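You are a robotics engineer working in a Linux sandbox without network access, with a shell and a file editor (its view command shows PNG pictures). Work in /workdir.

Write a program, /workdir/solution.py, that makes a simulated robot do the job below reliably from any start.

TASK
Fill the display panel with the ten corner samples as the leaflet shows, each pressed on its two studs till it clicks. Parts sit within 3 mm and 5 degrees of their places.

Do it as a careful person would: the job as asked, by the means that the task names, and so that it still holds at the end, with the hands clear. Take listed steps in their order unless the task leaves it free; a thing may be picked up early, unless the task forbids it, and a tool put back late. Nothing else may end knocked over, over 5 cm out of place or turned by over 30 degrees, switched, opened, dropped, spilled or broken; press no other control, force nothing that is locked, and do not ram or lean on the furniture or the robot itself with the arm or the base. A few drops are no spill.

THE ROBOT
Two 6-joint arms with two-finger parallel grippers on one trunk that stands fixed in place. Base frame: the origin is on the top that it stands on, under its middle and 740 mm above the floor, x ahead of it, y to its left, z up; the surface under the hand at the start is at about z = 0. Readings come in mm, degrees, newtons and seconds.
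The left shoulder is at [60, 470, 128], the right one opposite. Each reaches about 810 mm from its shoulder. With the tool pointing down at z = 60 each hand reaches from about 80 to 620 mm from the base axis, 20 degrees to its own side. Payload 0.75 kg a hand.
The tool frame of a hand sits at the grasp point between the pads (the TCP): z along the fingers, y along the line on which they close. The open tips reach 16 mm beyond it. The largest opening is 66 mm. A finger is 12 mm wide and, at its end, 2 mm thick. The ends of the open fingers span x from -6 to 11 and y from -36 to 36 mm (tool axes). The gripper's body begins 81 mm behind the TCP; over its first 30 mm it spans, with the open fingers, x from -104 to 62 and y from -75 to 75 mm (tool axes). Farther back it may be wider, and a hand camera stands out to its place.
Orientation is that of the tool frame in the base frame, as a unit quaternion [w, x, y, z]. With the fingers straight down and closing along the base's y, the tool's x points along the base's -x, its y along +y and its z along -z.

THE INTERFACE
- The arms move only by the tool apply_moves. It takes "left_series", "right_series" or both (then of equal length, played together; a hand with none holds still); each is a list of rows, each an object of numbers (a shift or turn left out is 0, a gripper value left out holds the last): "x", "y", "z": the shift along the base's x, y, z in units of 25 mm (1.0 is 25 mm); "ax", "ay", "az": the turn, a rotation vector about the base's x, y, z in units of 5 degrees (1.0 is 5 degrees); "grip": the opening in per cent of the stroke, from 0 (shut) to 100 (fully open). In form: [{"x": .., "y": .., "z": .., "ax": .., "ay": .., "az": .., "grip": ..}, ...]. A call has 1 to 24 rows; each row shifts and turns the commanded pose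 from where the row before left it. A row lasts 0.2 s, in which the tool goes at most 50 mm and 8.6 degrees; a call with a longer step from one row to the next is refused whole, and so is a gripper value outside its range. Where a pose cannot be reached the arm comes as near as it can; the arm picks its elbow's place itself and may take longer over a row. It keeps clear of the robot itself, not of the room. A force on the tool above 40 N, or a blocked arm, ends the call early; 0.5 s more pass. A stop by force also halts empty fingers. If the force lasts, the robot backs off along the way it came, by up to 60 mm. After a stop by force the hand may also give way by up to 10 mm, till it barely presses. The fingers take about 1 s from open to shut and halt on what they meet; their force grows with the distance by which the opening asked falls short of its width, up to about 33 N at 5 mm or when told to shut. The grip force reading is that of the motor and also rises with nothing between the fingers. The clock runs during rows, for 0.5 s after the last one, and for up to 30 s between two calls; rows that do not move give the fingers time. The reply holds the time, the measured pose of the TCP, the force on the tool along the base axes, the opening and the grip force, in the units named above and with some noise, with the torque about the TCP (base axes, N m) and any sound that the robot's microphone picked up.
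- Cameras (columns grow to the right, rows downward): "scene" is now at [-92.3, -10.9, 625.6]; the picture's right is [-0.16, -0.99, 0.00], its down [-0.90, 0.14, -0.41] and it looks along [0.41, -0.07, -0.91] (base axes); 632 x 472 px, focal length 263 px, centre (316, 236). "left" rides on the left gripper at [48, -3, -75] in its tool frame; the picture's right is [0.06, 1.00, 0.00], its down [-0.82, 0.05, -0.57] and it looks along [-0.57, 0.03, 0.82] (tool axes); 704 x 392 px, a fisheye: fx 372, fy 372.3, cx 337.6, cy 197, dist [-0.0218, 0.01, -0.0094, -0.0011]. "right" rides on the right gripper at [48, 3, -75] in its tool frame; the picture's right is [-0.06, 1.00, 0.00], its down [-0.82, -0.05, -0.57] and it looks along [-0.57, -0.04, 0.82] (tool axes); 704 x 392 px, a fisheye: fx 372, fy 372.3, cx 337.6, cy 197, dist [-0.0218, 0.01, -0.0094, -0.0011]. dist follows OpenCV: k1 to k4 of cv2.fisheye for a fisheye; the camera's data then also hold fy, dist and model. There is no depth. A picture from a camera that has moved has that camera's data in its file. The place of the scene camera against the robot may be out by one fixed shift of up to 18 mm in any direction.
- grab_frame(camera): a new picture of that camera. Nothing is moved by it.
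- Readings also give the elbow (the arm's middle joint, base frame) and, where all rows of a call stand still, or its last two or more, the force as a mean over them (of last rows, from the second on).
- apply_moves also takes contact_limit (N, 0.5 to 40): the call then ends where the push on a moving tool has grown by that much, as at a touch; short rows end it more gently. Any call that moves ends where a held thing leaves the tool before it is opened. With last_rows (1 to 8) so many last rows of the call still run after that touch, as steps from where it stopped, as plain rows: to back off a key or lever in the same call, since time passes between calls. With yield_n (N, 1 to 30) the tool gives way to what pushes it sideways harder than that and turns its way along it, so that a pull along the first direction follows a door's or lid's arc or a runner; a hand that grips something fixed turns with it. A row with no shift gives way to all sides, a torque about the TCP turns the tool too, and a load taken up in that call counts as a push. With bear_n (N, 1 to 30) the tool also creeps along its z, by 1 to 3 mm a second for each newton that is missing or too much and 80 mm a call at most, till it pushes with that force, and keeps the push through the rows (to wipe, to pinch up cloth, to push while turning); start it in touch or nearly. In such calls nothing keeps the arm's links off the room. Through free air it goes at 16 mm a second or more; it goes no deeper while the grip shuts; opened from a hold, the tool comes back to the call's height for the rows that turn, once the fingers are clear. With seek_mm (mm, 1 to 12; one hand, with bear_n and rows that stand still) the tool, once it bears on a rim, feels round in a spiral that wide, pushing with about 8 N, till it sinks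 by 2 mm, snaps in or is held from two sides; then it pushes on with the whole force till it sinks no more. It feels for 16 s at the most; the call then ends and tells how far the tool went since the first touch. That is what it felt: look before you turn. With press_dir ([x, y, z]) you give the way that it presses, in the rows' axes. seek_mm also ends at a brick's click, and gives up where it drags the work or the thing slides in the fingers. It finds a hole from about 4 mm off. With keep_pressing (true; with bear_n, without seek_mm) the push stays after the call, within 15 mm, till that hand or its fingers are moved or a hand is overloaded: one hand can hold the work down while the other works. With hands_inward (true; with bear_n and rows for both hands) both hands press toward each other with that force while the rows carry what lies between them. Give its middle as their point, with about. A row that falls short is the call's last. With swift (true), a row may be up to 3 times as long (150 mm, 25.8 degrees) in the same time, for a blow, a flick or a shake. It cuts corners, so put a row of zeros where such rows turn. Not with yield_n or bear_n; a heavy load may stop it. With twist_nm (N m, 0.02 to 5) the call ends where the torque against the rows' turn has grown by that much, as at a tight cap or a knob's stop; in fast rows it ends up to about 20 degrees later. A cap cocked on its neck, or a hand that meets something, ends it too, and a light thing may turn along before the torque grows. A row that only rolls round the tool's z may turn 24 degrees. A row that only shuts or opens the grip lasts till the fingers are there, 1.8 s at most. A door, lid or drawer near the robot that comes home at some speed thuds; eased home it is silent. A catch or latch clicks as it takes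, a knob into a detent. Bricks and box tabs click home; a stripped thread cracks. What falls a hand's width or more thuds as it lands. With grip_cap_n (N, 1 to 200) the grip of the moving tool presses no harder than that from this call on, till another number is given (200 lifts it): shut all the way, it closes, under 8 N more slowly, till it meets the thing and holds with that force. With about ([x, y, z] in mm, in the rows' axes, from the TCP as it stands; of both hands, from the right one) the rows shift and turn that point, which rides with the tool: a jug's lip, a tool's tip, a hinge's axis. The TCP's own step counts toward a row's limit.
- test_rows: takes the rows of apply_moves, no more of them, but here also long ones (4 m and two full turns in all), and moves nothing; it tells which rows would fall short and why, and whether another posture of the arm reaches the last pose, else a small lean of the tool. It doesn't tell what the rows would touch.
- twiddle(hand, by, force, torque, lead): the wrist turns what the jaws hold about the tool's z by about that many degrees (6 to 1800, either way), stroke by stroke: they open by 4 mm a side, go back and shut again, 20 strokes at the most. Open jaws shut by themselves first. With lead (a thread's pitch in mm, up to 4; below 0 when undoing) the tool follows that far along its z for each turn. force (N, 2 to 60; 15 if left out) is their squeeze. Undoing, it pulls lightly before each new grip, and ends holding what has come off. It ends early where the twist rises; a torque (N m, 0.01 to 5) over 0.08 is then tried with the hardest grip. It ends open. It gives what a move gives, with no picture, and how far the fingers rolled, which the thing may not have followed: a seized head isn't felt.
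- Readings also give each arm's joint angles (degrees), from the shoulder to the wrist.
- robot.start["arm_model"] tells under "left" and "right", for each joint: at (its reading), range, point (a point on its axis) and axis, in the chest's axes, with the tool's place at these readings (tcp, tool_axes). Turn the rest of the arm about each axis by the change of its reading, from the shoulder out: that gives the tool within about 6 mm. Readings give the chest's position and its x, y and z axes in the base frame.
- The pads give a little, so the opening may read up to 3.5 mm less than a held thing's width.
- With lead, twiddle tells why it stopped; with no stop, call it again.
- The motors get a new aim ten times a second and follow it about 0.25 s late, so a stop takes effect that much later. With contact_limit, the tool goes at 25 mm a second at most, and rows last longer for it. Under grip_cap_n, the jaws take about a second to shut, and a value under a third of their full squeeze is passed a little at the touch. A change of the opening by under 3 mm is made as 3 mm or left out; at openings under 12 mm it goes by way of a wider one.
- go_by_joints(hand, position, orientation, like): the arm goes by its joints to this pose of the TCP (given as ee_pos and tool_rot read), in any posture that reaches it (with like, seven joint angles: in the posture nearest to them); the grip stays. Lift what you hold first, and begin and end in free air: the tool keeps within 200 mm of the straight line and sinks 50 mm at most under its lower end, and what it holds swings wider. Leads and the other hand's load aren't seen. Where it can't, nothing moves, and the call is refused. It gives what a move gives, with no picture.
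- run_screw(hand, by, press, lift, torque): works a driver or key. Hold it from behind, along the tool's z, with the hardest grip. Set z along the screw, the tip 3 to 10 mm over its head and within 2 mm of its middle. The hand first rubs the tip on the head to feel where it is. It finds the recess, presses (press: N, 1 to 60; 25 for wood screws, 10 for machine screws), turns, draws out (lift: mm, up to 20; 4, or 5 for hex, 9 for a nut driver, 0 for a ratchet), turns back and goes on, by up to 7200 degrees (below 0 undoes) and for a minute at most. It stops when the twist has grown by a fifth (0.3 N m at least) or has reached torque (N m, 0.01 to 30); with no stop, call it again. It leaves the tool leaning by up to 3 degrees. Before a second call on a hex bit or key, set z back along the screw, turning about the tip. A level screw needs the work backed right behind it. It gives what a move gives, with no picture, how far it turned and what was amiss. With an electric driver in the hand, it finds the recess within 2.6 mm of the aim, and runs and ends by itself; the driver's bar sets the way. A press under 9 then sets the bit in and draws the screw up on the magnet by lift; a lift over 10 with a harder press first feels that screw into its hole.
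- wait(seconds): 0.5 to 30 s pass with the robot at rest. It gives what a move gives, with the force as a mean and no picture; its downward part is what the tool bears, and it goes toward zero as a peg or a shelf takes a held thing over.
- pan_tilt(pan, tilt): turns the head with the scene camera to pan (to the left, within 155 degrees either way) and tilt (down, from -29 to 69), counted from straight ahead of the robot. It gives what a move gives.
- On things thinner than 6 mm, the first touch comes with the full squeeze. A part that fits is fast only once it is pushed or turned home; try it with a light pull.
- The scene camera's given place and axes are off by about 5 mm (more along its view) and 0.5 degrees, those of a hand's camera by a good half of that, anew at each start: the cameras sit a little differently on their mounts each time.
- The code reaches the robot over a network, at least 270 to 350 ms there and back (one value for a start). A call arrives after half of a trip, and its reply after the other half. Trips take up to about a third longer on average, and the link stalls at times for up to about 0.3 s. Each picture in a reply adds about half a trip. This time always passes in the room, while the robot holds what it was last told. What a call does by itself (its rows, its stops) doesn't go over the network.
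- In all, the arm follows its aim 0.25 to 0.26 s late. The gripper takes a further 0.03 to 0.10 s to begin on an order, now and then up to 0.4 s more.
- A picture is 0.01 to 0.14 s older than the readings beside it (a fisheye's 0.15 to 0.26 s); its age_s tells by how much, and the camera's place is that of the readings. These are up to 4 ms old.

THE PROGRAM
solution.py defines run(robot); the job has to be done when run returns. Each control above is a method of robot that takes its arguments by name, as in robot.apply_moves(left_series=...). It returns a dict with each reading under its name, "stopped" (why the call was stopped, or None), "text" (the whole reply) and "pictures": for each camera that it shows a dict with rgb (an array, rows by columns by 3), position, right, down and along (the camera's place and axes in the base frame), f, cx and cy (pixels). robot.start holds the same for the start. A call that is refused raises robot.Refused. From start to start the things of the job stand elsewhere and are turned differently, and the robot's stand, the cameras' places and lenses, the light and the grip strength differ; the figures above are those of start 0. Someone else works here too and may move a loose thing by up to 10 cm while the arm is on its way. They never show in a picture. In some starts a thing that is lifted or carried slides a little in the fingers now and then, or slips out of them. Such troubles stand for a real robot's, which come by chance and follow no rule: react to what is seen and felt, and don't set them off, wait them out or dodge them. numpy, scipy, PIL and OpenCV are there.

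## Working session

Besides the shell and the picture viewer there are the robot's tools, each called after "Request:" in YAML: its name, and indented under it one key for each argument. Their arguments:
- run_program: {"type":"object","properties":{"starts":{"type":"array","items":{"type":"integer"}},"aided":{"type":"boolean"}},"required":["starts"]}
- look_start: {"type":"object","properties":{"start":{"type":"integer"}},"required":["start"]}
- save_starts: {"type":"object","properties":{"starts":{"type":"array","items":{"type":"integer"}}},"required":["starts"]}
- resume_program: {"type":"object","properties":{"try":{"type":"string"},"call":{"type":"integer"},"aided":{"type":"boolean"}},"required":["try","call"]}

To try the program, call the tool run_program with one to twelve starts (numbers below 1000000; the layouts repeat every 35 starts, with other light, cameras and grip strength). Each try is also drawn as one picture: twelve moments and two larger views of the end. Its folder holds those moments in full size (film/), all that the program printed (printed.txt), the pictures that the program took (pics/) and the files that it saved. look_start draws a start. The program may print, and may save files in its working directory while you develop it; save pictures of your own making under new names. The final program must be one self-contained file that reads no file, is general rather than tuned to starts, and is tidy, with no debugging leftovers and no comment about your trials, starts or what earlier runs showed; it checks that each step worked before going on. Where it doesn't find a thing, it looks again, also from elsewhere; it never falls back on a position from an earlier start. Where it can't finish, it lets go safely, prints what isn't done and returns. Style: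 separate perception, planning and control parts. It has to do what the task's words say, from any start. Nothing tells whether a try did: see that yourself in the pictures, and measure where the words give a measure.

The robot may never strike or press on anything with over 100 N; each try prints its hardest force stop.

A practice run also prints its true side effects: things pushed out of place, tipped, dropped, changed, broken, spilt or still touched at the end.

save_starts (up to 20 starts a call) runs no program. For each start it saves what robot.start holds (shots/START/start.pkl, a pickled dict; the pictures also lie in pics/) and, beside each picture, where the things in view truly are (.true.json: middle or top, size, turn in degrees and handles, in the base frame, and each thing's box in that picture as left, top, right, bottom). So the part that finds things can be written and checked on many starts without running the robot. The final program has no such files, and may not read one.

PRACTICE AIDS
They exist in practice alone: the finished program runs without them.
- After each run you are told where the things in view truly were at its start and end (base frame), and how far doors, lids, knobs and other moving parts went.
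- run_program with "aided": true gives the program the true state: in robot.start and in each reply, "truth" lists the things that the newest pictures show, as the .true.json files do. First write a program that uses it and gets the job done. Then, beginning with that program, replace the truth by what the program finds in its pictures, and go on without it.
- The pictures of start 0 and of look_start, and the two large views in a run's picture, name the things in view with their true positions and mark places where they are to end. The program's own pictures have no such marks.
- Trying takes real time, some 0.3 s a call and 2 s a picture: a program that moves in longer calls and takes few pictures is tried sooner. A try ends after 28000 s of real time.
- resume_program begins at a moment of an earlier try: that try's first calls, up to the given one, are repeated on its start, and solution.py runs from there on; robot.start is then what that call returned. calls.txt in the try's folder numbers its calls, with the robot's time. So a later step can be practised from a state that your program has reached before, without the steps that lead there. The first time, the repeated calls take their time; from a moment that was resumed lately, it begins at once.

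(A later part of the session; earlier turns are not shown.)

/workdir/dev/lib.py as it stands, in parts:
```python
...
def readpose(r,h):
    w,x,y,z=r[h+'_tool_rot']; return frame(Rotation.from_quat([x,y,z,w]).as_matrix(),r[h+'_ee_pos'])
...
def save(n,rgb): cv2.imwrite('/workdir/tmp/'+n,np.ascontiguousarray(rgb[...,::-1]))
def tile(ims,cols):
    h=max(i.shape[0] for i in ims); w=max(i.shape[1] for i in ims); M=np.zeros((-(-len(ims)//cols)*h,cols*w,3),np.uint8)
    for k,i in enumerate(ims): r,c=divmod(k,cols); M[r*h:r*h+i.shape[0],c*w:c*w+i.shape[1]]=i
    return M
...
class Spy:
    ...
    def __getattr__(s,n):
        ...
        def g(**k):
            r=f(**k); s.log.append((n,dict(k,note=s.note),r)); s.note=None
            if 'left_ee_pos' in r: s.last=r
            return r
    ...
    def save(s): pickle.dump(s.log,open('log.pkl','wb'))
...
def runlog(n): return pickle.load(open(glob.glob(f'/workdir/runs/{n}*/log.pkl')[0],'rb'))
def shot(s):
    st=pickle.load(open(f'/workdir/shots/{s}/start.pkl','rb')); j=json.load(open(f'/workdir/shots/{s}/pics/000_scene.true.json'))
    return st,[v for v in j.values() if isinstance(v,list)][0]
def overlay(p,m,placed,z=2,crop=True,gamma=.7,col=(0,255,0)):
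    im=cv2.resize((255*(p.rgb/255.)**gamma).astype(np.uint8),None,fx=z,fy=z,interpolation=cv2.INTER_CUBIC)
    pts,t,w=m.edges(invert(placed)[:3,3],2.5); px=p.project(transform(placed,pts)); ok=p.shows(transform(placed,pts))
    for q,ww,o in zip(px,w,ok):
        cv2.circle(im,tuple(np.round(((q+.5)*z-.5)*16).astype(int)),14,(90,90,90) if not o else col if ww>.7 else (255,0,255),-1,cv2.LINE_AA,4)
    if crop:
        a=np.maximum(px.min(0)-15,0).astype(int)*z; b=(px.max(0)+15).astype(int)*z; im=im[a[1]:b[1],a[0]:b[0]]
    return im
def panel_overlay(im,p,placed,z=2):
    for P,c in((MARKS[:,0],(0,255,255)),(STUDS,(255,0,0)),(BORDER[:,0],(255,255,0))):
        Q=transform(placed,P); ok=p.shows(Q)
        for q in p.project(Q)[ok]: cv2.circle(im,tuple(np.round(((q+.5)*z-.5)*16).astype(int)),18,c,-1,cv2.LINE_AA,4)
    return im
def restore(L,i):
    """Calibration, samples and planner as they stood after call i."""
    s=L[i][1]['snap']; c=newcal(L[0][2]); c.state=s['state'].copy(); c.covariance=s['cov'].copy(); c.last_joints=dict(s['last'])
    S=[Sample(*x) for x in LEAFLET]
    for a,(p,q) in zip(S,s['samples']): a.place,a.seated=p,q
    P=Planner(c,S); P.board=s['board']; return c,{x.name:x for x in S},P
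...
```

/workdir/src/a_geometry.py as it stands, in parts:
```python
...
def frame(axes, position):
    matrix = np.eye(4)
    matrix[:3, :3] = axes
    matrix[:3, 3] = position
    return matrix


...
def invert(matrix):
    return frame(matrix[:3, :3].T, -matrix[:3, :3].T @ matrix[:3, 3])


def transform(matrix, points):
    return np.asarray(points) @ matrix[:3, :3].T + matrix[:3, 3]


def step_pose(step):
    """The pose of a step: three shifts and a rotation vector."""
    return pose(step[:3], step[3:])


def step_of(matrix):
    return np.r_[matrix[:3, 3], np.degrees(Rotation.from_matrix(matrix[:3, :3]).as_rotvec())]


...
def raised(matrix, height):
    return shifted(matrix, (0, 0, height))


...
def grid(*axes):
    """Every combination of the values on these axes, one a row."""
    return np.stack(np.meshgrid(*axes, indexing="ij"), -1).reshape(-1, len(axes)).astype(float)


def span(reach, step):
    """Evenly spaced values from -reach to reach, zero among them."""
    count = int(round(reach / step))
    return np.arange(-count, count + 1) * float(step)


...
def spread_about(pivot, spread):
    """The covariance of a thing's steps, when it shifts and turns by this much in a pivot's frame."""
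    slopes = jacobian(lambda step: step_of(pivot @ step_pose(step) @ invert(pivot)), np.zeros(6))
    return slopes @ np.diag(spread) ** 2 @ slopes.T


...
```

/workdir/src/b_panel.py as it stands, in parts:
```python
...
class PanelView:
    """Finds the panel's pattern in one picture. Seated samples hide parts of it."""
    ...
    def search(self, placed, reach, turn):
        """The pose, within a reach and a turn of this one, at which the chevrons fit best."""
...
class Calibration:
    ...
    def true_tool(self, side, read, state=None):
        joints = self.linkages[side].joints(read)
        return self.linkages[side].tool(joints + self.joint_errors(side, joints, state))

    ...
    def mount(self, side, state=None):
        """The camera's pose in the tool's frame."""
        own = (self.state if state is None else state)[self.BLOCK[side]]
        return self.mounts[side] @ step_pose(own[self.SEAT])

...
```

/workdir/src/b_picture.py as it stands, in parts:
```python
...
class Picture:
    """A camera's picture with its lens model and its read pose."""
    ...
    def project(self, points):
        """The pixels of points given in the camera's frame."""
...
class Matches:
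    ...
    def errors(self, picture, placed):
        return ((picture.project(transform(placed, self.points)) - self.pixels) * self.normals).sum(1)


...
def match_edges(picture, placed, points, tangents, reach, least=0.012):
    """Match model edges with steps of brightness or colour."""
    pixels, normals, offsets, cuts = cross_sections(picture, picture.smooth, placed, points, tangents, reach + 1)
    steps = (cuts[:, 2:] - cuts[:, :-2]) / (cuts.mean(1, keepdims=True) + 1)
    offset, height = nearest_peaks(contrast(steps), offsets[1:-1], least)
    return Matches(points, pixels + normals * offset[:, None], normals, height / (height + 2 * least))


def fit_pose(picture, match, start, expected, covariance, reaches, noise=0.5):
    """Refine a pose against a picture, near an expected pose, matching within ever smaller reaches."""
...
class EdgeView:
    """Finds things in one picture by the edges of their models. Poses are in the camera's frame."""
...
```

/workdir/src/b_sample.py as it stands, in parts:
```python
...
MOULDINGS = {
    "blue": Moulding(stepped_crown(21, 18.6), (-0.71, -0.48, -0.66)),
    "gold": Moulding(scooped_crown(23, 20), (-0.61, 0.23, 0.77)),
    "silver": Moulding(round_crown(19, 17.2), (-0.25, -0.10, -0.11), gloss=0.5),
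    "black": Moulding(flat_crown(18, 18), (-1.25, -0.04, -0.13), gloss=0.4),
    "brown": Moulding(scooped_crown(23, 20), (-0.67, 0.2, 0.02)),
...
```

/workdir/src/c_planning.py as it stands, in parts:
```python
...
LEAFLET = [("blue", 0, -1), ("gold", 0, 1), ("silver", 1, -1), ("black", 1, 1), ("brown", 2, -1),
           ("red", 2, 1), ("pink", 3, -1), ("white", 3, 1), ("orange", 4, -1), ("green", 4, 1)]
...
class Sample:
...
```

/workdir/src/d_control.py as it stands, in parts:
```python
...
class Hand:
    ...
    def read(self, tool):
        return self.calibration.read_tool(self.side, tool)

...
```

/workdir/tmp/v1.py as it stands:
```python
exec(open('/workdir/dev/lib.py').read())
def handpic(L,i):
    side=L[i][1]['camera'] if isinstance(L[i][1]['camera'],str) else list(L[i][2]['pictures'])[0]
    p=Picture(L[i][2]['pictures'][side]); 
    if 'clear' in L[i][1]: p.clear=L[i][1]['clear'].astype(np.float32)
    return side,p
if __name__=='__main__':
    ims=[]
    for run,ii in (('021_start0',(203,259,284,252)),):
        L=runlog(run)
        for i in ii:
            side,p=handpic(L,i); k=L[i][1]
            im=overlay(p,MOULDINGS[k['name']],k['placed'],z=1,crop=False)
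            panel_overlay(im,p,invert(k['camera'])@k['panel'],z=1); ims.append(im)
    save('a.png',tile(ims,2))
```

View /workdir/tmp/a.png

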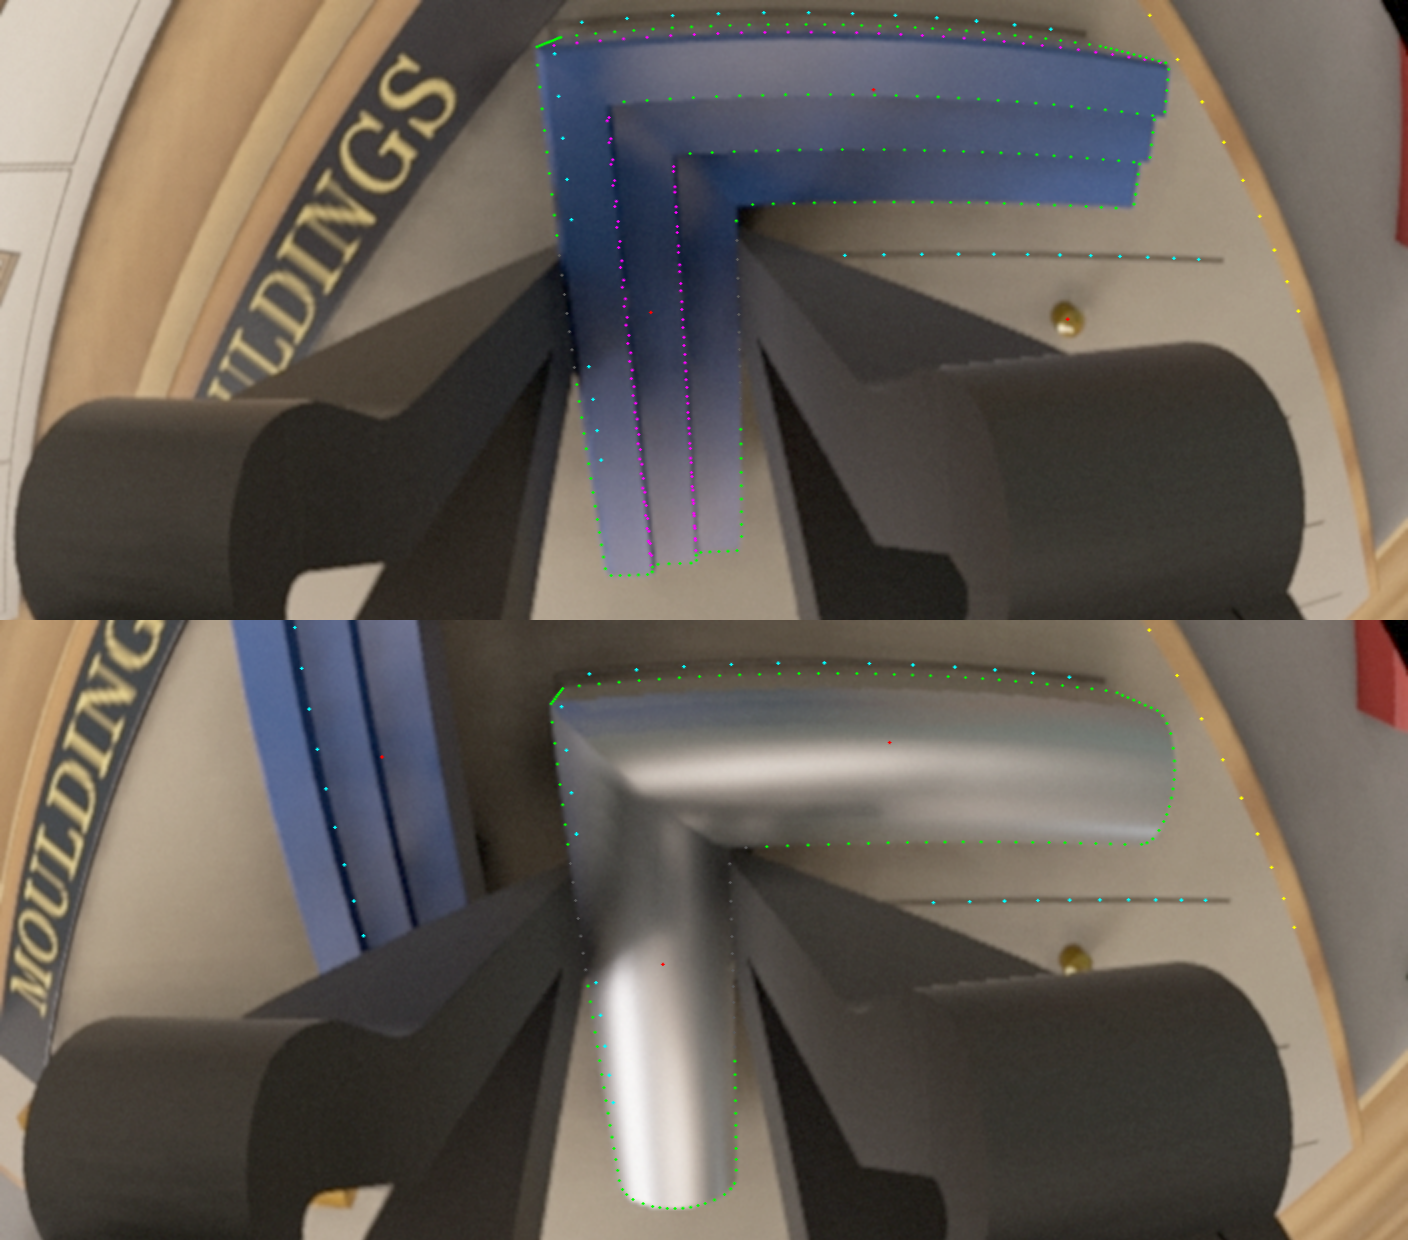

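```bash
cd /workdir; cat > tmp/v3.py <<'E'
exec(open('/workdir/tmp/v1.py').read().split("if __name__")[0])
ims=[]
for run,ii in (('021_start0',(72,133)),):
    L=runlog(run)
    for i in ii:
        side,p=handpic(L,i); k=L[i][1]; s=next(Sample(*x) for x in LEAFLET if x[0]==k['name'])
        a=invert(k['camera'])@k['panel']; b=k['placed']@invert(raised(s.seat,1))
        print('sample in seat frame',step_of(invert(a@s.seat)@k['placed']),'camera in seat',invert(a@s.seat)[:3,3])
        im=overlay(p,MOULDINGS[k['name']],a@raised(s.seat,1),z=2,crop=False)
        panel_overlay(im,p,b,z=2); ims.append(im[:620])
        seated=[(MOULDINGS[n],q) for n,q in k['seated']]
        v=PanelView(p,seated); f=fit_pose(p,v.match,a,a,spread_about(invert(a),(5,5,5,3,3,3)),(3,2.5,2.5))
        print(' free fit',f.support,f.count,step_of(invert(f.placed@s.seat)@k['placed']), np.sqrt(np.diag(np.linalg.inv(f.information))))
        print(L[i][2]['pictures'][side]['f'],L[i][2]['pictures'][side]['cx'],L[i][2]['pictures'][side]['cy'],L[i][1]['snap']['state'][24:48])
save('a.png',tile(ims,1))
E
python tmp/v3.py
```

```text
sample in seat frame [0.34 0.02 1.38 0.21 0.04 0.2 ] camera in seat [ -4.23  15.32 101.3 ]
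 free fit 1.0 46 [ 0.32 -0.34  1.76  0.32  0.19  0.31] [0.16 0.11 0.15 0.17 0.22 0.14]
372.0 337.6 197.0 [ 0.13 -0.83  0.36 -1.25  0.19  0.5   0.    0.39  0.3  -0.15 -0.19  0.    0.04 -0.   -0.01 -0.02 -0.01 -0.05  2.22  0.98  0.12  0.2   0.15  0.09]
sample in seat frame [-0.17 -0.53  2.05 -0.06  0.81  0.08] camera in seat [-13.47  12.87  96.15]
 free fit 1.0 43 [-0.22 -0.38  2.3  -0.2   0.89  0.09] [0.21 0.29 0.14 0.22 0.25 0.21]
372.0 337.6 197.0 [ 0.22 -0.52  0.47 -1.26 -0.04  0.7   0.    0.28  0.17 -0.44 -0.31  0.   -0.01 -0.01  0.02 -0.01  0.03 -0.01  2.29  2.08 -1.52  0.2   0.17  0.11]
```

View /workdir/tmp/a.png

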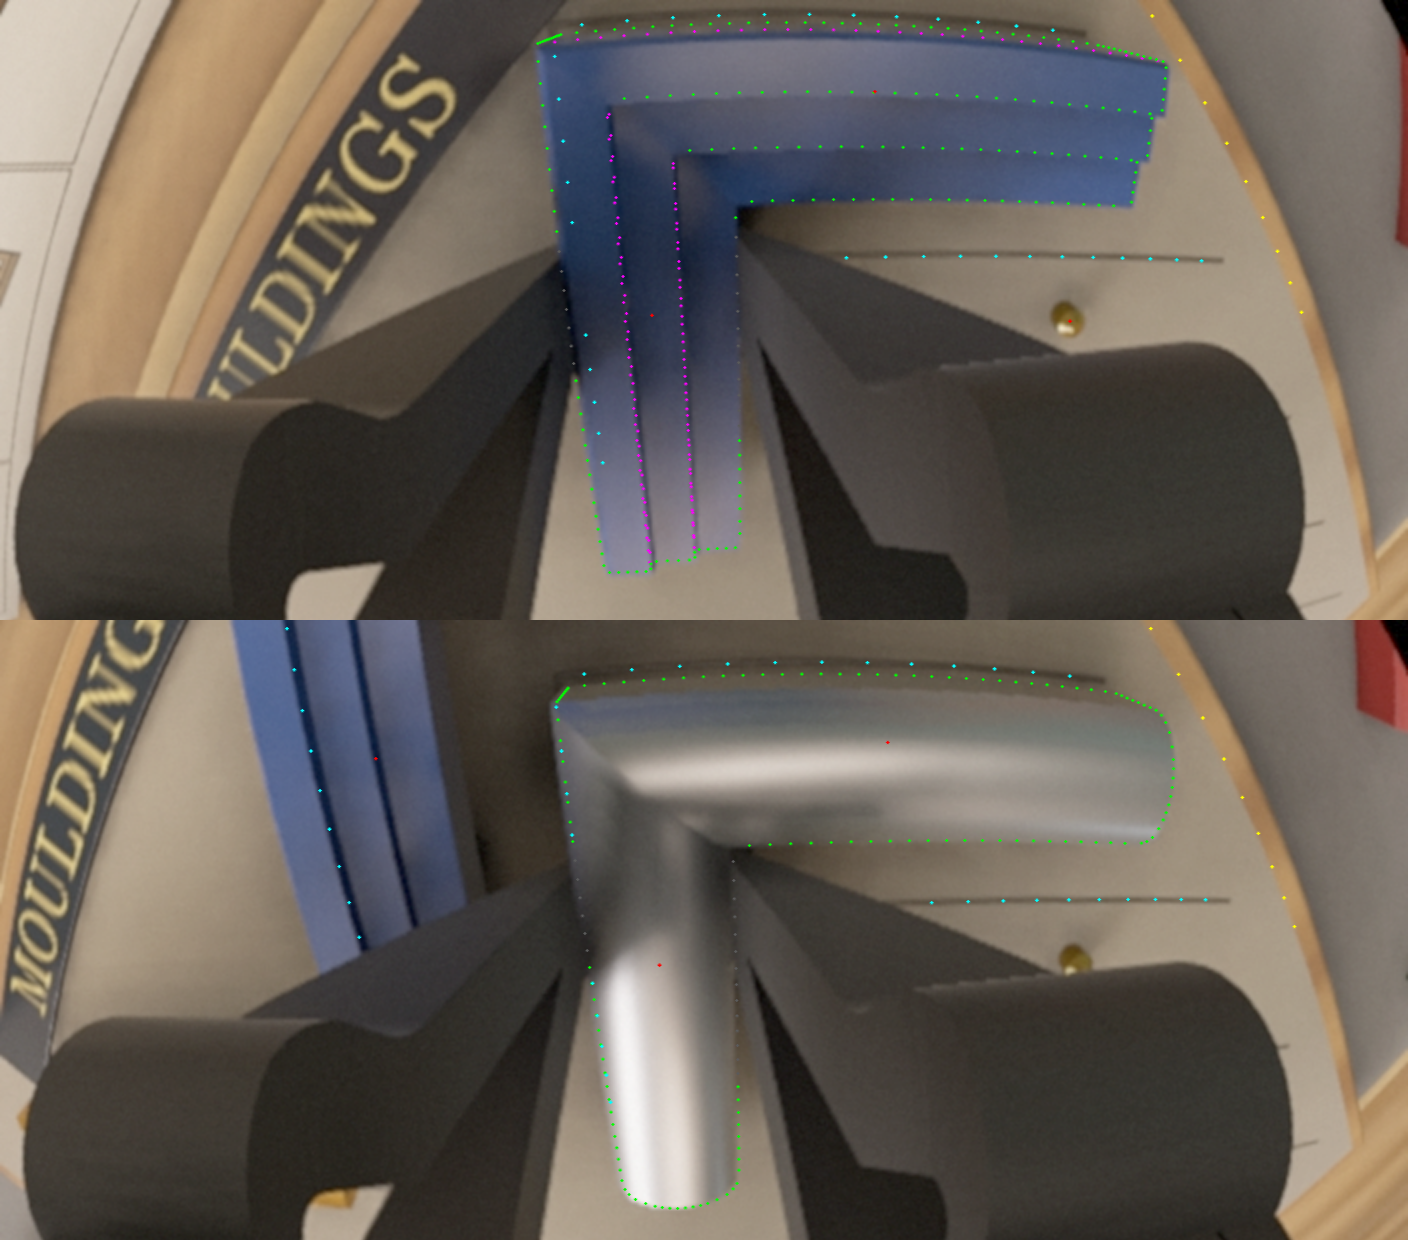

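```bash
cd /workdir; cat > tmp/pr.py <<'E'
exec(open('/workdir/dev/lib.py').read())
np.set_printoptions(precision=1,suppress=True,linewidth=220)
def show(L,side,name,a,b):
  for i in range(a,b+1):
    n,k,r=L[i]
    if side+'_ee_pos' not in r or n=='grab_frame': continue
    c,S,P=restore(L,i); rd=readpose(r,side); t=c.true_tool(side,rd); cmd=k['snap']['hands'][side][3]
    tr=[x for x in r.get('truth',[]) if x['name'].startswith(name)]
    print(i,n[:5],len(k.get(side+'_series',[])),'t',r['t'],'true',t[:3,3],'cmd-read',(cmd-rd)[:3,3],'F',np.array(r[side+'_contact_force']),'w',r[side+'_width'],r.get('heard') or '',(r['stopped'] or '')[:30],tr[0]['foot_top_z'] if tr else '')
if __name__=='__main__':
  L=runlog(sys.argv[1]); show(L,sys.argv[2],sys.argv[3],int(sys.argv[4]),int(sys.argv[5]))
E
python tmp/pr.py 021_start0 right silver 128 156;  python tmp/pr.py 021_start3 left brown 173 199
```

```text
128 apply 4 t 271.7 true [404.2 -62.5  51.8] cmd-read [0.  1.9 5.3] F [0.5 0.6 1.1] w 18.2   [34.0, 51.0]
130 apply 5 t 275.0 true [403.9 -63.1  46.3] cmd-read [-0.1  0.1 -3.3] F [-1.9 -3.3 11.4] w 18.2   [29.0, 46.0]
132 apply 6 t 287.2 true [404.4 -63.9  42.3] cmd-read [ 1.9  2.  11.1] F [1.6 1.5 6.1] w 18.2  stopped in row 6 (right hand): [26.0, 44.0]
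134 apply 5 t 290.2 true [404.6 -64.1  41.7] cmd-read [ -4.4  -5.6 -17.6] F [ 2.8  2.5 18.3] w 18.2   [26.0, 43.0]
135 apply 2 t 291.4 true [404.7 -64.2  41. ] cmd-read [ 1.9  2.  11.1] F [ 1.3  1.  19.8] w 18.2   [24.0, 44.0]
136 apply 2 t 292.5 true [403.7 -64.5  40.1] cmd-read [ 1.9  2.  59.1] F [ 1.  -0.3  0.4] w 20.6  stopped in row 2 (right hand): [26.0, 43.0]
137 apply 3 t 294.0 true [403.3 -64.7  74.1] cmd-read [ 2.5  2.3 25.1] F [ 1.8  1.8 -3.6] w 28.7   [26.0, 43.0]
138 go_by 0 t 295.1 true [404.  -63.9  75. ] cmd-read [ 1.6  2.  10.8] F [1.6 1.  0.3] w 28.7   [26.0, 43.0]
140 apply 10 t 299.3 true [397.7 -78.2  66.5] cmd-read [-1.  -1.3  0.1] F [ 4.8  5.4 -0.5] w 42.7   [26.0, 43.0]
141 apply 4 t 300.9 true [395.4 -80.4  58.3] cmd-read [-1.8 -2.8 -6.1] F [3.8 3.9 4.8] w 42.3   [26.0, 43.0]
142 apply 3 t 302.4 true [395.4 -80.5  58. ] cmd-read [ -2.9  -4.  -10.5] F [ 4.   4.5 13.4] w 42.3   [26.0, 43.0]
143 apply 2 t 303.9 true [395.3 -80.5  57.9] cmd-read [ -3.9  -5.3 -15.2] F [ 0.3  0.5 14.3] w 42.3   [26.0, 43.0]
144 apply 2 t 305.1 true [395.3 -80.5  57.8] cmd-read [ -5.   -6.7 -19.8] F [ 2.4  3.7 19.9] w 42.3   [26.0, 43.0]
145 apply 2 t 306.4 true [395.5 -80.5  57.6] cmd-read [ 2.9  3.3 18.8] F [ 3.1  3.4 22. ] w 42.3   [26.0, 43.0]
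146 apply 4 t 308.0 true [394.9 -80.6  60.1] cmd-read [ 1.8  2.  48.3] F [-1.7 -1.6 -1.3] w 42.7   [26.0, 43.0]
147 apply 3 t 309.5 true [393.6 -82.3  85.9] cmd-read [5.5 5.8 3.5] F [ 0.6  0.1 -2.4] w 42.7   [26.0, 43.0]
148 apply 5 t 311.4 true [396.6 -78.9  82.5] cmd-read [  2.8   1.9 -11.5] F [-2.6 -4.  -1.4] w 42.7   [26.0, 43.0]
149 apply 2 t 312.6 true [397.8 -77.5  67.6] cmd-read [ 1.1  0.5 14.4] F [1.1 0.5 1.9] w 42.7   [26.0, 43.0]
150 apply 2 t 313.9 true [395.9 -79.4  68. ] cmd-read [ 1.6  1.  -9.3] F [ 0.9  0.2 -0.8] w 42.7   [26.0, 43.0]
151 apply 4 t 315.6 true [396.8 -79.2  58.2] cmd-read [ -2.4  -3.1 -13.8] F [-0.4  0.6  6.3] w 42.7   [26.0, 43.0]
152 apply 3 t 317.0 true [396.9 -79.1  57.8] cmd-read [ -3.6  -4.6 -18.2] F [ 1.   2.3 18.7] w 42.7   [26.0, 43.0]
153 apply 2 t 318.2 true [397.  -79.1  57.7] cmd-read [ -4.9  -6.  -22.8] F [-0.7 -0.6 21.1] w 42.7   [26.0, 43.0]
154 apply 2 t 319.6 true [396.8 -79.   56.5] cmd-read [ 2.6  2.9 12. ] F [ 2.4  3.4 25.7] w 42.7 snap  [25.0, 42.0]
155 apply 3 t 321.0 true [396.5 -79.   57.9] cmd-read [ 3.   3.4 41.1] F [1.3 1.1 0.1] w 42.7   [25.0, 42.0]
156 apply 3 t 322.4 true [396.1 -79.7  77.3] cmd-read [ -92.6 -319.1  159. ] F [ 0.8  0.7 -2.2] w 42.7   [25.0, 42.0]
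173 apply 6 t 332.2 true [351.6 -50.4  48.9] cmd-read [ 0.9 -3.6 18.3] F [ 0.  -2.3  4.2] w 22.0  stopped in row 6 (left hand):  [26.0, 47.0]
175 apply 6 t 335.5 true [351.3 -50.2  48.7] cmd-read [ -6.    8.6 -19.4] F [ 2.  -3.3 17.8] w 22.0   [26.0, 46.0]
176 apply 3 t 337.0 true [351.4 -49.7  48.1] cmd-read [ 0.9 -3.6 18.3] F [ 1.2 -2.1 17.9] w 22.0   [25.0, 46.0]
177 apply 2 t 338.3 true [350.5 -46.7  39.6] cmd-read [ 1.7 -6.5 74.7] F [-1.4  2.1 -2.2] w 28.8   [26.0, 46.0]
178 apply 3 t 339.8 true [352.  -47.7  77.5] cmd-read [ 0.8 -5.6 36.8] F [ 0.6 -0.8 -2.9] w 32.8   [26.0, 46.0]
179 go_by 0 t 340.9 true [351.8 -48.4  79.1] cmd-read [ 1.9 -2.4 11.7] F [0.3 0.2 0.1] w 32.8   [26.0, 46.0]
181 apply 11 t 346.0 true [340.4 -48.8  73. ] cmd-read [ 2.8  1.9 -4.3] F [-1.8  3.   0.6] w 42.0   [26.0, 46.0]
182 apply 2 t 347.3 true [341.9 -45.4  60.9] cmd-read [-1.3 -4.4 10.4] F [ 0.8 -0.8  0.8] w 42.0   [26.0, 46.0]
183 apply 2 t 348.6 true [341.4 -46.1  59.3] cmd-read [-0.1 -3.  -7.1] F [-0.6  1.2  0.6] w 42.0   [26.0, 48.0]
184 apply 4 t 350.4 true [341.7 -47.   58. ] cmd-read [ -1.8   1.1 -23.3] F [-4.5  8.2 13.2] w 42.8   [24.0, 51.0]
185 apply 4 t 352.1 true [341.9 -47.1  57.8] cmd-read [ -2.5   2.4 -28.9] F [-0.6  1.3 26.3] w 42.8   [25.0, 50.0]
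186 apply 2 t 353.3 true [342.1 -47.3  57.8] cmd-read [ -3.3   3.7 -34.6] F [-3.2  4.4 26.4] w 42.4   [25.0, 50.0]
187 apply 2 t 354.6 true [342.2 -47.3  57.9] cmd-read [-0.  -3.6  5.4] F [-2.8  5.2 32.3] w 42.4   [25.0, 48.0]
188 apply 4 t 356.3 true [341.7 -47.4  58.3] cmd-read [-2.6  4.4 27.1] F [-3.8  6.2  4.8] w 42.4   [24.0, 51.0]
189 apply 3 t 357.8 true [337.7 -39.9  60.8] cmd-read [-2.5  4.1 24.7] F [ 3.7 -8.5 -0.2] w 42.0   [26.0, 46.0]
190 apply 2 t 359.0 true [334.7 -34.1  76.1] cmd-read [  5.9 -13.8   0.2] F [-0.8  2.2  0.8] w 42.0   [26.0, 46.0]
191 apply 5 t 361.4 true [339.6 -44.6  58.9] cmd-read [ 0.4 -3.9  9.9] F [ 0.8 -0.2 -0.3] w 42.0   [25.0, 51.0]
192 apply 2 t 362.6 true [339.8 -44.8  59.8] cmd-read [-0.1 -3.9  9.1] F [-3.4  5.8 -0.4] w 42.0   [26.0, 46.0]
193 apply 2 t 364.0 true [339.5 -45.8  58.4] cmd-read [ 1.4 -2.8 -6.2] F [ 1.5 -1.8  4.4] w 42.0   [24.0, 52.0]
194 apply 4 t 365.6 true [339.8 -46.6  58.1] cmd-read [ -0.3   1.1 -23.4] F [-3.5  6.5 13.9] w 42.8   [24.0, 52.0]
195 apply 4 t 367.4 true [339.7 -46.4  57.9] cmd-read [ -0.7   2.2 -29. ] F [-0.1  0.5 25.9] w 42.8   [24.0, 52.0]
196 apply 2 t 368.6 true [339.8 -46.4  57.8] cmd-read [ -1.3   3.3 -34.6] F [-3.5  5.2 25.3] w 42.4   [24.0, 52.0]
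197 apply 2 t 369.9 true [339.7 -46.5  57.7] cmd-read [ 2.1 -3.8  5.5] F [-0.4 -0.2 35.9] w 42.8   [24.0, 52.0]
198 apply 4 t 371.6 true [340.5 -47.5  58.5] cmd-read [-3.   4.9 37.8] F [-3.7  5.7  2.8] w 42.4   [24.0, 52.0]
199 apply 3 t 373.1 true [336.3 -39.7  68.7] cmd-read [-1.2  1.5 35.7] F [ 0.9  0.2 -2.5] w 42.0   [26.0, 46.0]
```

```bash
cd /workdir; cat > tmp/h1.py <<'E'
exec(open('/workdir/dev/lib.py').read())
np.set_printoptions(precision=1,suppress=True,linewidth=220)
for run in sys.argv[1:]:
  L=runlog(run); cur=None; out=''
  for i,(n,k,r) in enumerate(L[:360]):
    if k.get('kind')=='held':
        side=list(r['pictures'])[0]
        h=invert(k['mount']@k['placed']); tip=lambda h:transform(h,(0,0,17))[2]
        if cur!=k['name'] or i-last>14: print(out); out=f"{i} {k['name']} {side} seat {k['snap']['state'][(18 if side=='left' else 42):][:3]} at grip {tip(k['hold']):.1f} ->"; cur=k['name']
        last=i
        out+=f" {tip(h):.1f}"
  print(out)
E
python tmp/h1.py 021_start0 021_start3;  python tmp/pr.py 021_start0 right silver 118 127
```

```text
31 blue right seat [2.3 1.1 0.3] at grip 3.8 -> 4.1 5.3 4.7 4.3 3.0 5.1 4.7 4.1 4.3 4.3 3.5 3.7 3.8
96 gold left seat [ 3.3 -3.1 -3. ] at grip 2.4 -> 2.2 3.1 3.0 0.9 0.7
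124 silver right seat [ 2.3  1.3 -0.3] at grip 1.2 -> 0.9 1.1 0.7 0.1 -1.3
168 black left seat [ 3.5 -1.9 -5. ] at grip 3.5 -> 3.2 3.4 3.3 2.2
201 brown left seat [ 3.5 -1.4 -5.8] at grip 4.6 -> 4.3 4.5
224 brown left seat [ 3.5 -1.4 -5.8] at grip 4.5 -> 4.1 4.3 4.2 4.8
248 red right seat [ 2.3  2.  -1.5] at grip 3.0 -> 2.8 3.1 3.0 3.1
280 red right seat [ 2.4  2.  -1.4] at grip 4.3 -> 4.2 4.2
305 red right seat [ 2.4  2.  -1.4] at grip 5.7 -> 5.6 5.8 6.8 7.0
338 red right seat [ 2.6  1.2 -0.4] at grip 5.3 -> 5.5 5.7 4.8 5.1

31 blue right seat [ 0.4  2.4 -0.3] at grip 3.6 -> 3.8 3.8 4.2 4.9
54 gold left seat [-0.6  4.1  4.6] at grip 3.9 -> 4.5 4.8 4.7 4.9
81 silver right seat [0.3 1.8 0.5] at grip 2.7 -> 2.5 6.5 6.6 5.7 4.5
127 black left seat [-0.9  3.4  5.6] at grip 1.8 -> 1.8 1.9 1.6 1.8
160 brown left seat [-0.9  3.6  5.3] at grip 6.8 -> 6.6 6.6 7.1 7.0 6.7
216 brown right seat [ 0.3  2.3 -0.2] at grip 4.1 -> 4.2 4.2 4.1 2.9
255 red right seat [ 0.4  2.4 -0.6] at grip 4.7 -> 5.5 5.5 5.0 5.2
287 pink left seat [-0.9  3.3  6.1] at grip 5.0 -> 5.1 5.5 5.1 5.7
320 white left seat [-0.9  3.1  6.4] at grip 2.0 -> 2.6 5.3 5.1 5.1
119 apply 2 t 254.0 true [ 494.3 -411.1   51.7] cmd-read [ 1.9 -0.6  4.3] F [1.1 0.8 2. ] w 32.9   [9.0, 26.0]
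121 apply 4 t 256.5 true [ 493.9 -410.5   30.8] cmd-read [ 1.9 -1.4  3.8] F [0.  0.  1.5] w 32.9   [9.0, 26.0]
122 apply 1 t 257.8 true [ 492.5 -410.7   28.2] cmd-read [ 4.9 -0.5 45.2] F [-4.  -0.3  1.6] w 18.2   [9.0, 26.0]
123 apply 3 t 259.2 true [ 492.  -411.6   54.3] cmd-read [ 5.4  0.2 19. ] F [ 1.5  0.4 -3.7] w 18.2   [34.0, 53.0]
125 apply 24 t 265.7 true [ 429.3 -160.1   79.5] cmd-read [-23.4 100.1   9.5] F [-3.7 -3.2 -0.2] w 18.2   [60.0, 79.0]
126 apply 12 t 268.9 true [405.2 -62.   79.1] cmd-read [1.3 2.3 9.8] F [-4.5 -5.4 -1.5] w 18.2   [60.0, 78.0]
```

```bash
cd /workdir; cat > tmp/v4.py <<'E'
exec(open('/workdir/tmp/v1.py').read().split("if __name__")[0])
ims=[]
for run,ii in (('021_start3',(12,)),('021_start0',(12,))):
    L=runlog(run)
    for i in ii:
        side,p=handpic(L,i); k=L[i][1]; c,S,P=restore(L,300)
        im=cv2.resize((255*(p.rgb/255.)**.6).astype(np.uint8),None,fx=2,fy=2,interpolation=cv2.INTER_CUBIC)
        for m,col in ((c.mount(side),(0,255,0)),(c.mounts[side],(255,0,0))):
          for s in (1,-1):
            for q in p.project(transform(invert(m),(Picture.FINGER+(0,33,0))*(1,s,1))): cv2.circle(im,tuple(np.round(((q+.5)*2-.5)*16).astype(int)),40,col,-1,cv2.LINE_AA,4)
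        ims.append(im[150:])
save('a.png',tile(ims,1))
E
python tmp/v4.py
```

```text
(no output)
```

View /workdir/tmp/a.png

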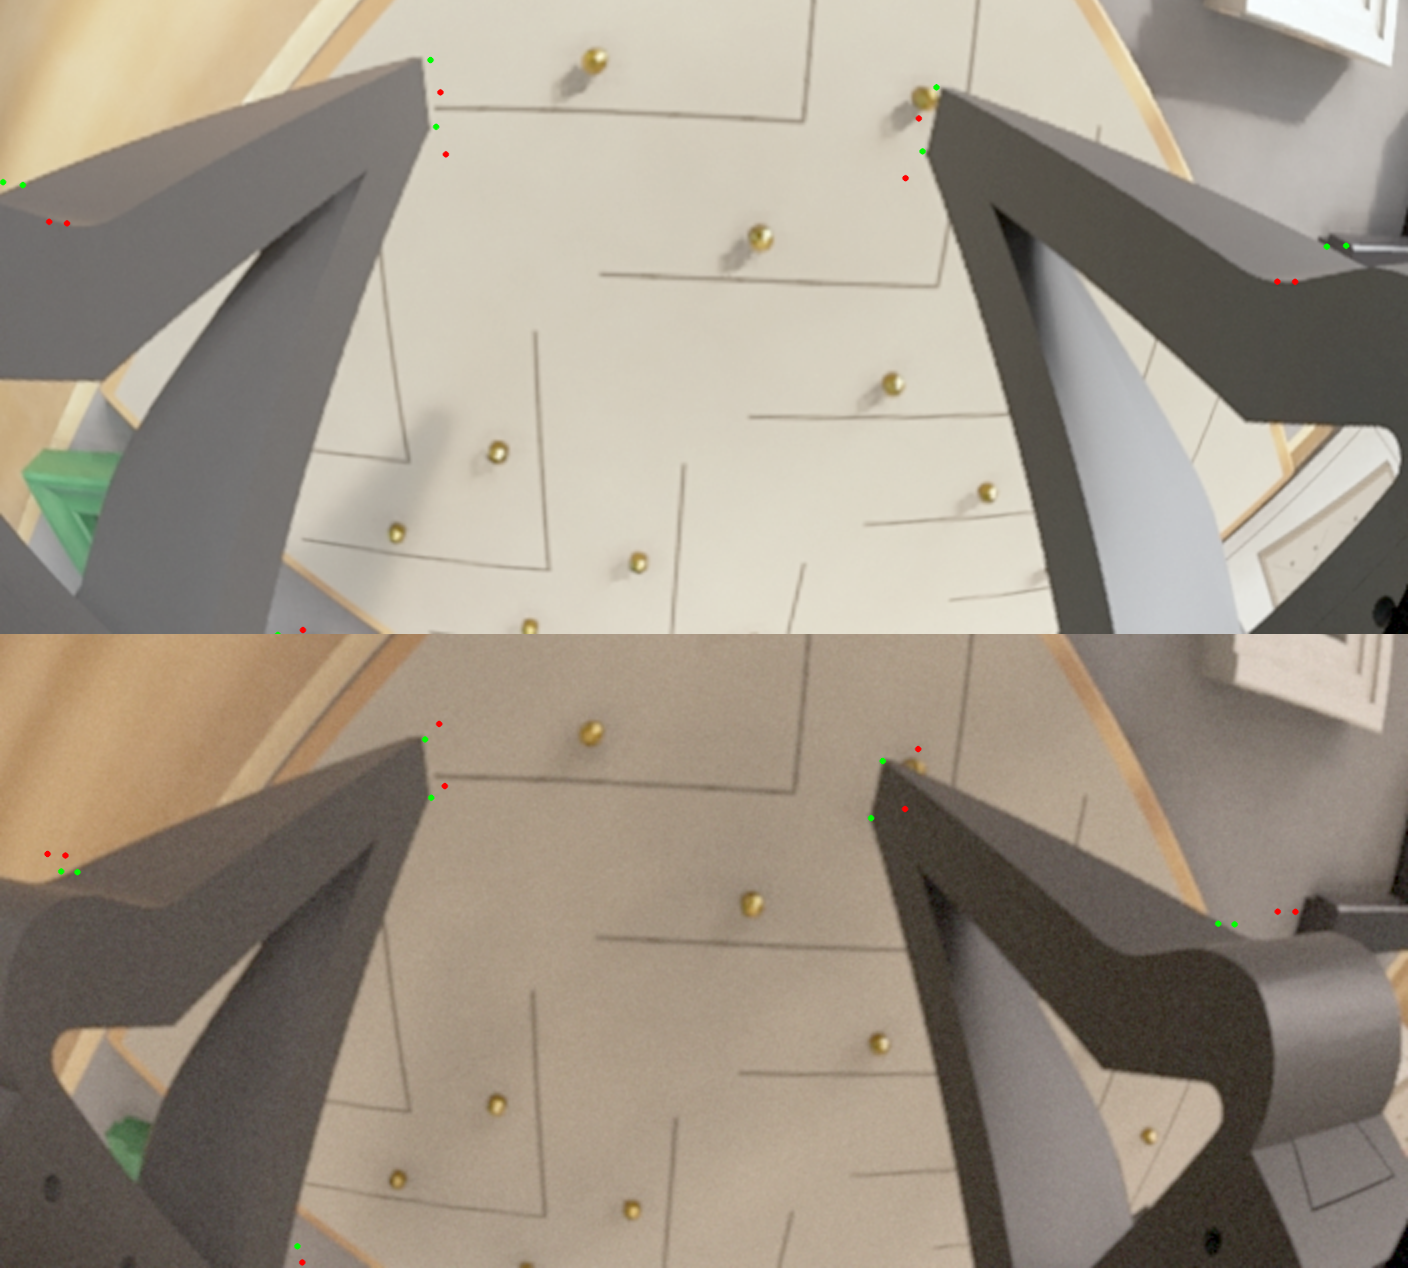

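```bash
cd /workdir; cat > tmp/fing.py <<'E'
exec(open('/workdir/dev/lib.py').read())
from scipy.optimize import least_squares
class Tips:
    def __init__(s,P,opening): s.P=P; s.o=opening
    def edges(s,eye,spacing):
        pts=[];tan=[]
        for side in (1,-1):
            Q=(s.P+(0,s.o/2,0))*(1,side,1)
            for a,b in zip(Q,Q[1:]):
                for t in np.linspace(.15,.85,8): pts.append(a+t*(b-a)); tan.append((b-a)/24)
        return np.array(pts),np.array(tan),np.ones(len(pts))
A=np.array((8,0,16.6));B=np.array((-1.5,0,16.3))
P=np.array([A+.35*(np.array((18.5,22,-33))-A),A,B,B+.35*(np.array((-25,6,-45))-B)])
data=[]
for s in range(0,80):
    st,_=shot(s)
    for h in('left','right'):
        p=Picture(st['pictures'][h]); m=invert(readpose(st,h))@p.camera; ev=EdgeView(p,1,2,2.6); T=Tips(P,st[h+'_width'])
        (sc,pl),=ev.search(T,[invert(m)],grid(span(7.5,1),span(7.5,1),span(12,1.5)))
        del ev
        data.append([st['pictures'][h],m,pl,st[h+'_width'],sc])
print('scores',np.percentile([d[4] for d in data],(0,5,50)))
for it in range(3):
    M=[];sup=[]
    for d in data:
        p=Picture(d[0]); T=Tips(P,d[3]); pts,tan,w=T.edges(0,0)
        f=fit_pose(p,lambda pl,r:match_edges(p,pl,pts,tan,r),d[2],d[2],spread_about(invert(d[2]),(3,3,3,.3,.3,.3)),(5,3,2)); d[2]=f.placed
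        M.append((match_edges(p,f.placed,pts,tan,4),p.focal,p.centre)); sup.append(f.support)
    S=np.array([step_of(invert(d[1])@invert(d[2])) for d in data]); good=np.array(sup)>.6
    print('support',np.percentile(sup,(0,5,25,50)),'mount mean',S[good].mean(0),'sd',S[good].std(0),'max',np.abs(S[good]).max(0))
    mean=S[good].mean(0)
    for d in data: d[2]=invert(invert(d[2])@invert(step_pose(mean)))
    def build(x): 
        Q=P.copy(); Q[0,0]+=x[0]; Q[1,[0,2]]+=x[1:3]; Q[2,[0,2]]+=x[3:5]; Q[3,1]+=x[5]; return Q
    def res(x):
        out=[]
        for d,(m,fo,ce),g in zip(data,M,good):
            if g:
                p.focal,p.centre=fo,ce; m.points=Tips(build(x),d[3]).edges(0,0)[0]; out.append(m.errors(p,d[2])*np.sqrt(m.weights))
        return np.concatenate(out)
    r=least_squares(res,np.zeros(6),loss='cauchy',diff_step=None,x_scale=1.0,max_nfev=12); P=build(r.x); print(P.tolist(),np.median(np.abs(r.fun)))
print(np.round(P,2))
L=runlog('021_start3'); print([ (n,[k for k in r if not k.startswith(('left','right'))], 'left_ee_pos' in r) for n,_,r in (L[7],L[23],L[4])])
E
OMP_NUM_THREADS=1 timeout 550 python tmp/fing.py
```

```text
scores [0.31 0.35 0.41]
support [0.71 0.81 0.88 0.92] mount mean [ 0.53  0.69  0.76 -0.18  0.01  0.  ] sd [1.96 1.75 3.81 0.04 0.06 0.18] max [ 5.7   5.93 10.6   0.27  0.18  0.48]
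[[12.811561068731727, 7.699999999999999, -0.759999999999998], [9.18537320419045, 0.0, 17.22883168554856], [-1.516035358747692, 0.0, 17.485099016134065], [-9.725, 2.2594003359098545, -5.154999999999998]] 0.5918208271786907
support [0.65 0.73 0.94 0.98] mount mean [ 0.36 -0.27  0.99  0.01  0.05 -0.02] sd [1.96 1.78 3.82 0.07 0.09 0.21] max [ 5.54  6.24 11.1   0.23  0.27  0.65]
[[12.813583780361702, 7.699999999999999, -0.759999999999998], [9.185616123395175, 0.0, 17.235396230692082], [-1.5402678472277365, 0.0, 17.417894580151653], [-9.725, 2.287841943952669, -5.154999999999998]] 0.5508451424447003
support [0.69 0.73 0.94 0.98] mount mean [ 0.31 -0.21  0.78  0.01  0.04 -0.04] sd [1.98 1.83 3.9  0.1  0.15 0.24] max [ 5.38  6.25 11.06  0.29  0.36  0.81]
[[12.815671389777838, 7.699999999999999, -0.759999999999998], [9.19665527142225, 0.0, 17.17288301569545], [-1.517658776679369, 0.0, 17.355409911537787], [-9.725, 2.286688234794782, -5.154999999999998]] 0.5460184638118601
[[12.82  7.7  -0.76]
 [ 9.2   0.   17.17]
 [-1.52  0.   17.36]
 [-9.72  2.29 -5.15]]
[('grab_frame', ['stopped', 'text', 'taken', 'truth', 'pictures'], False), ('test_rows', ['stopped', 'text', 'every row is in reach', 'truth', 'pictures'], False), ('apply_moves', ['stopped', 'text', 't', 'chest position', 'chest axes', 'head pan, tilt', 'truth', 'pictures'], True)]
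```

```bash
cd /workdir; cat > tmp/fing2.py <<'E'
exec(open('/workdir/dev/lib.py').read())
from scipy.optimize import least_squares
class Tips:
    def __init__(s,P,opening): s.P=P; s.o=opening
    def edges(s,eye,spacing):
        pts=[];tan=[]
        for side in (1,-1):
            for a,b in (s.P+(0,s.o/2,0))*(1,side,1):
                for t in np.linspace(0,1,8): pts.append(a+t*(b-a)); tan.append((b-a)/20)
        return np.array(pts),np.array(tan),np.ones(len(pts))
P=np.array([[(11.5,8.5,0),(9,3,14)],[(7.5,0,17),(0,0,17)],[(-2.8,.3,14),(-8,1.8,0)]])
data=[]
for s in range(0,80):
    st,_=shot(s)
    for h in('left','right'):
        p=Picture(st['pictures'][h]); m=invert(readpose(st,h))@p.camera; ev=EdgeView(p,1,2,2.6); T=Tips(P,st[h+'_width'])
        (sc,pl),=ev.search(T,[invert(m)],grid(span(7.5,1),span(7.5,1),span(12,1.5)))
        del ev
        data.append([st['pictures'][h],m,pl,st[h+'_width'],sc])
for it in range(5):
    M=[];sup=[]
    for d in data:
        p=Picture(d[0]); T=Tips(P,d[3]); pts,tan,w=T.edges(0,0)
        st=frame(invert(d[1])[:3,:3],d[2][:3,3])
        f=fit_pose(p,lambda pl,r:match_edges(p,pl,pts,tan,r),st,st,spread_about(invert(st),(3,3,3,.3,.3,.3)),(5,3,2)); d[2]=f.placed
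        M.append((match_edges(p,f.placed,pts,tan,4),p.focal,p.centre)); sup.append(f.support)
    S=np.array([step_of(invert(d[1])@invert(d[2])) for d in data]); good=np.array(sup)>.6
    print('support',np.percentile(sup,(0,5,25,50)),'mount mean',S[good].mean(0),'sd',S[good].std(0),'max',np.abs(S[good]).max(0))
    mean=S[good].mean(0); keep=[d[2] for d in data]
    for d in data: d[2]=invert(invert(d[2])@invert(step_pose(mean)))
    def build(x): return P+x.reshape(3,2,3)*np.array([[1,1,0],[0,0,1],[1,1,0]])[:,None]
    def res(x):
        out=[x*.5]
        for d,(m,fo,ce),g in zip(data,M,good):
            if g:
                p.focal,p.centre=fo,ce; m.points=Tips(build(x),d[3]).edges(0,0)[0]; out.append(m.errors(p,d[2])*np.sqrt(m.weights))
        return np.concatenate(out)
    r=least_squares(res,np.zeros(18),loss='cauchy',max_nfev=12); P=build(r.x); print(np.round(P,2).tolist(),np.median(np.abs(r.fun)))
ims=[]
for d,k in list(zip(data,keep))[:6]:
    p=Picture(d[0]); ims.append(overlay(p,Tips(P,d[3]),k,z=2)[:200,:700])
save('a.png',tile(ims,2))
E
OMP_NUM_THREADS=1 timeout 550 python tmp/fing2.py
```

```text
support [0.9  0.92 0.94 0.96] mount mean [ 0.52  0.44  1.09  0.13  0.01 -0.  ] sd [1.95 1.78 3.83 0.02 0.06 0.16] max [ 5.51  5.79 11.02  0.23  0.16  0.44]
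[[[12.21, 9.02, 0.0], [9.48, 2.81, 14.0]], [[7.5, 0.0, 17.31], [0.0, 0.0, 17.45]], [[-2.37, 0.14, 14.0], [-7.2, 1.42, 0.0]]] 0.5968739786408954
support [0.6  0.73 0.96 1.  ] mount mean [ 0.4  -0.32  1.06  0.01  0.03 -0.02] sd [1.92 1.78 3.92 0.05 0.06 0.19] max [ 5.61  6.32 11.17  0.16  0.22  0.45]
[[[12.35, 8.5, 0.0], [9.56, 2.43, 14.0]], [[7.5, 0.0, 17.27], [0.0, 0.0, 17.39]], [[-1.29, -0.4, 14.0], [-5.85, 0.74, 0.0]]] 0.5646914199793434
support [0.67 0.73 0.98 1.  ] mount mean [ 0.35 -0.28  0.85 -0.01  0.04 -0.04] sd [1.88 1.79 3.99 0.06 0.08 0.22] max [ 5.54  6.32 11.05  0.15  0.23  0.53]
[[[12.5, 7.94, 0.0], [9.7, 1.91, 14.0]], [[7.5, 0.0, 17.23], [0.0, 0.0, 17.35]], [[0.36, -1.21, 14.0], [-4.56, 0.11, 0.0]]] 0.5875541238517117
support [0.67 0.71 0.96 1.  ] mount mean [ 0.32 -0.21  0.7   0.    0.04 -0.05] sd [1.83 1.79 4.03 0.06 0.12 0.25] max [ 5.46  6.23 11.61  0.16  0.35  0.59]
[[[12.69, 7.24, 0.0], [9.88, 1.24, 14.0]], [[7.5, 0.0, 17.21], [0.0, 0.0, 17.29]], [[4.04, -2.9, 14.0], [-0.54, -1.79, 0.0]]] 0.6294708664834581
support [0.56 0.64 0.77 0.86] mount mean [ 0.29 -0.14  0.54  0.01  0.06 -0.05] sd [1.84 1.78 3.92 0.06 0.18 0.25] max [ 5.17  6.14 12.18  0.15  0.41  0.74]
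[[[12.89, 6.6, 0.0], [10.08, 0.57, 14.0]], [[7.5, 0.0, 17.27], [0.0, 0.0, 17.41]], [[5.62, -3.28, 14.0], [1.37, -2.8, 0.0]]] 0.6183765466211034
```

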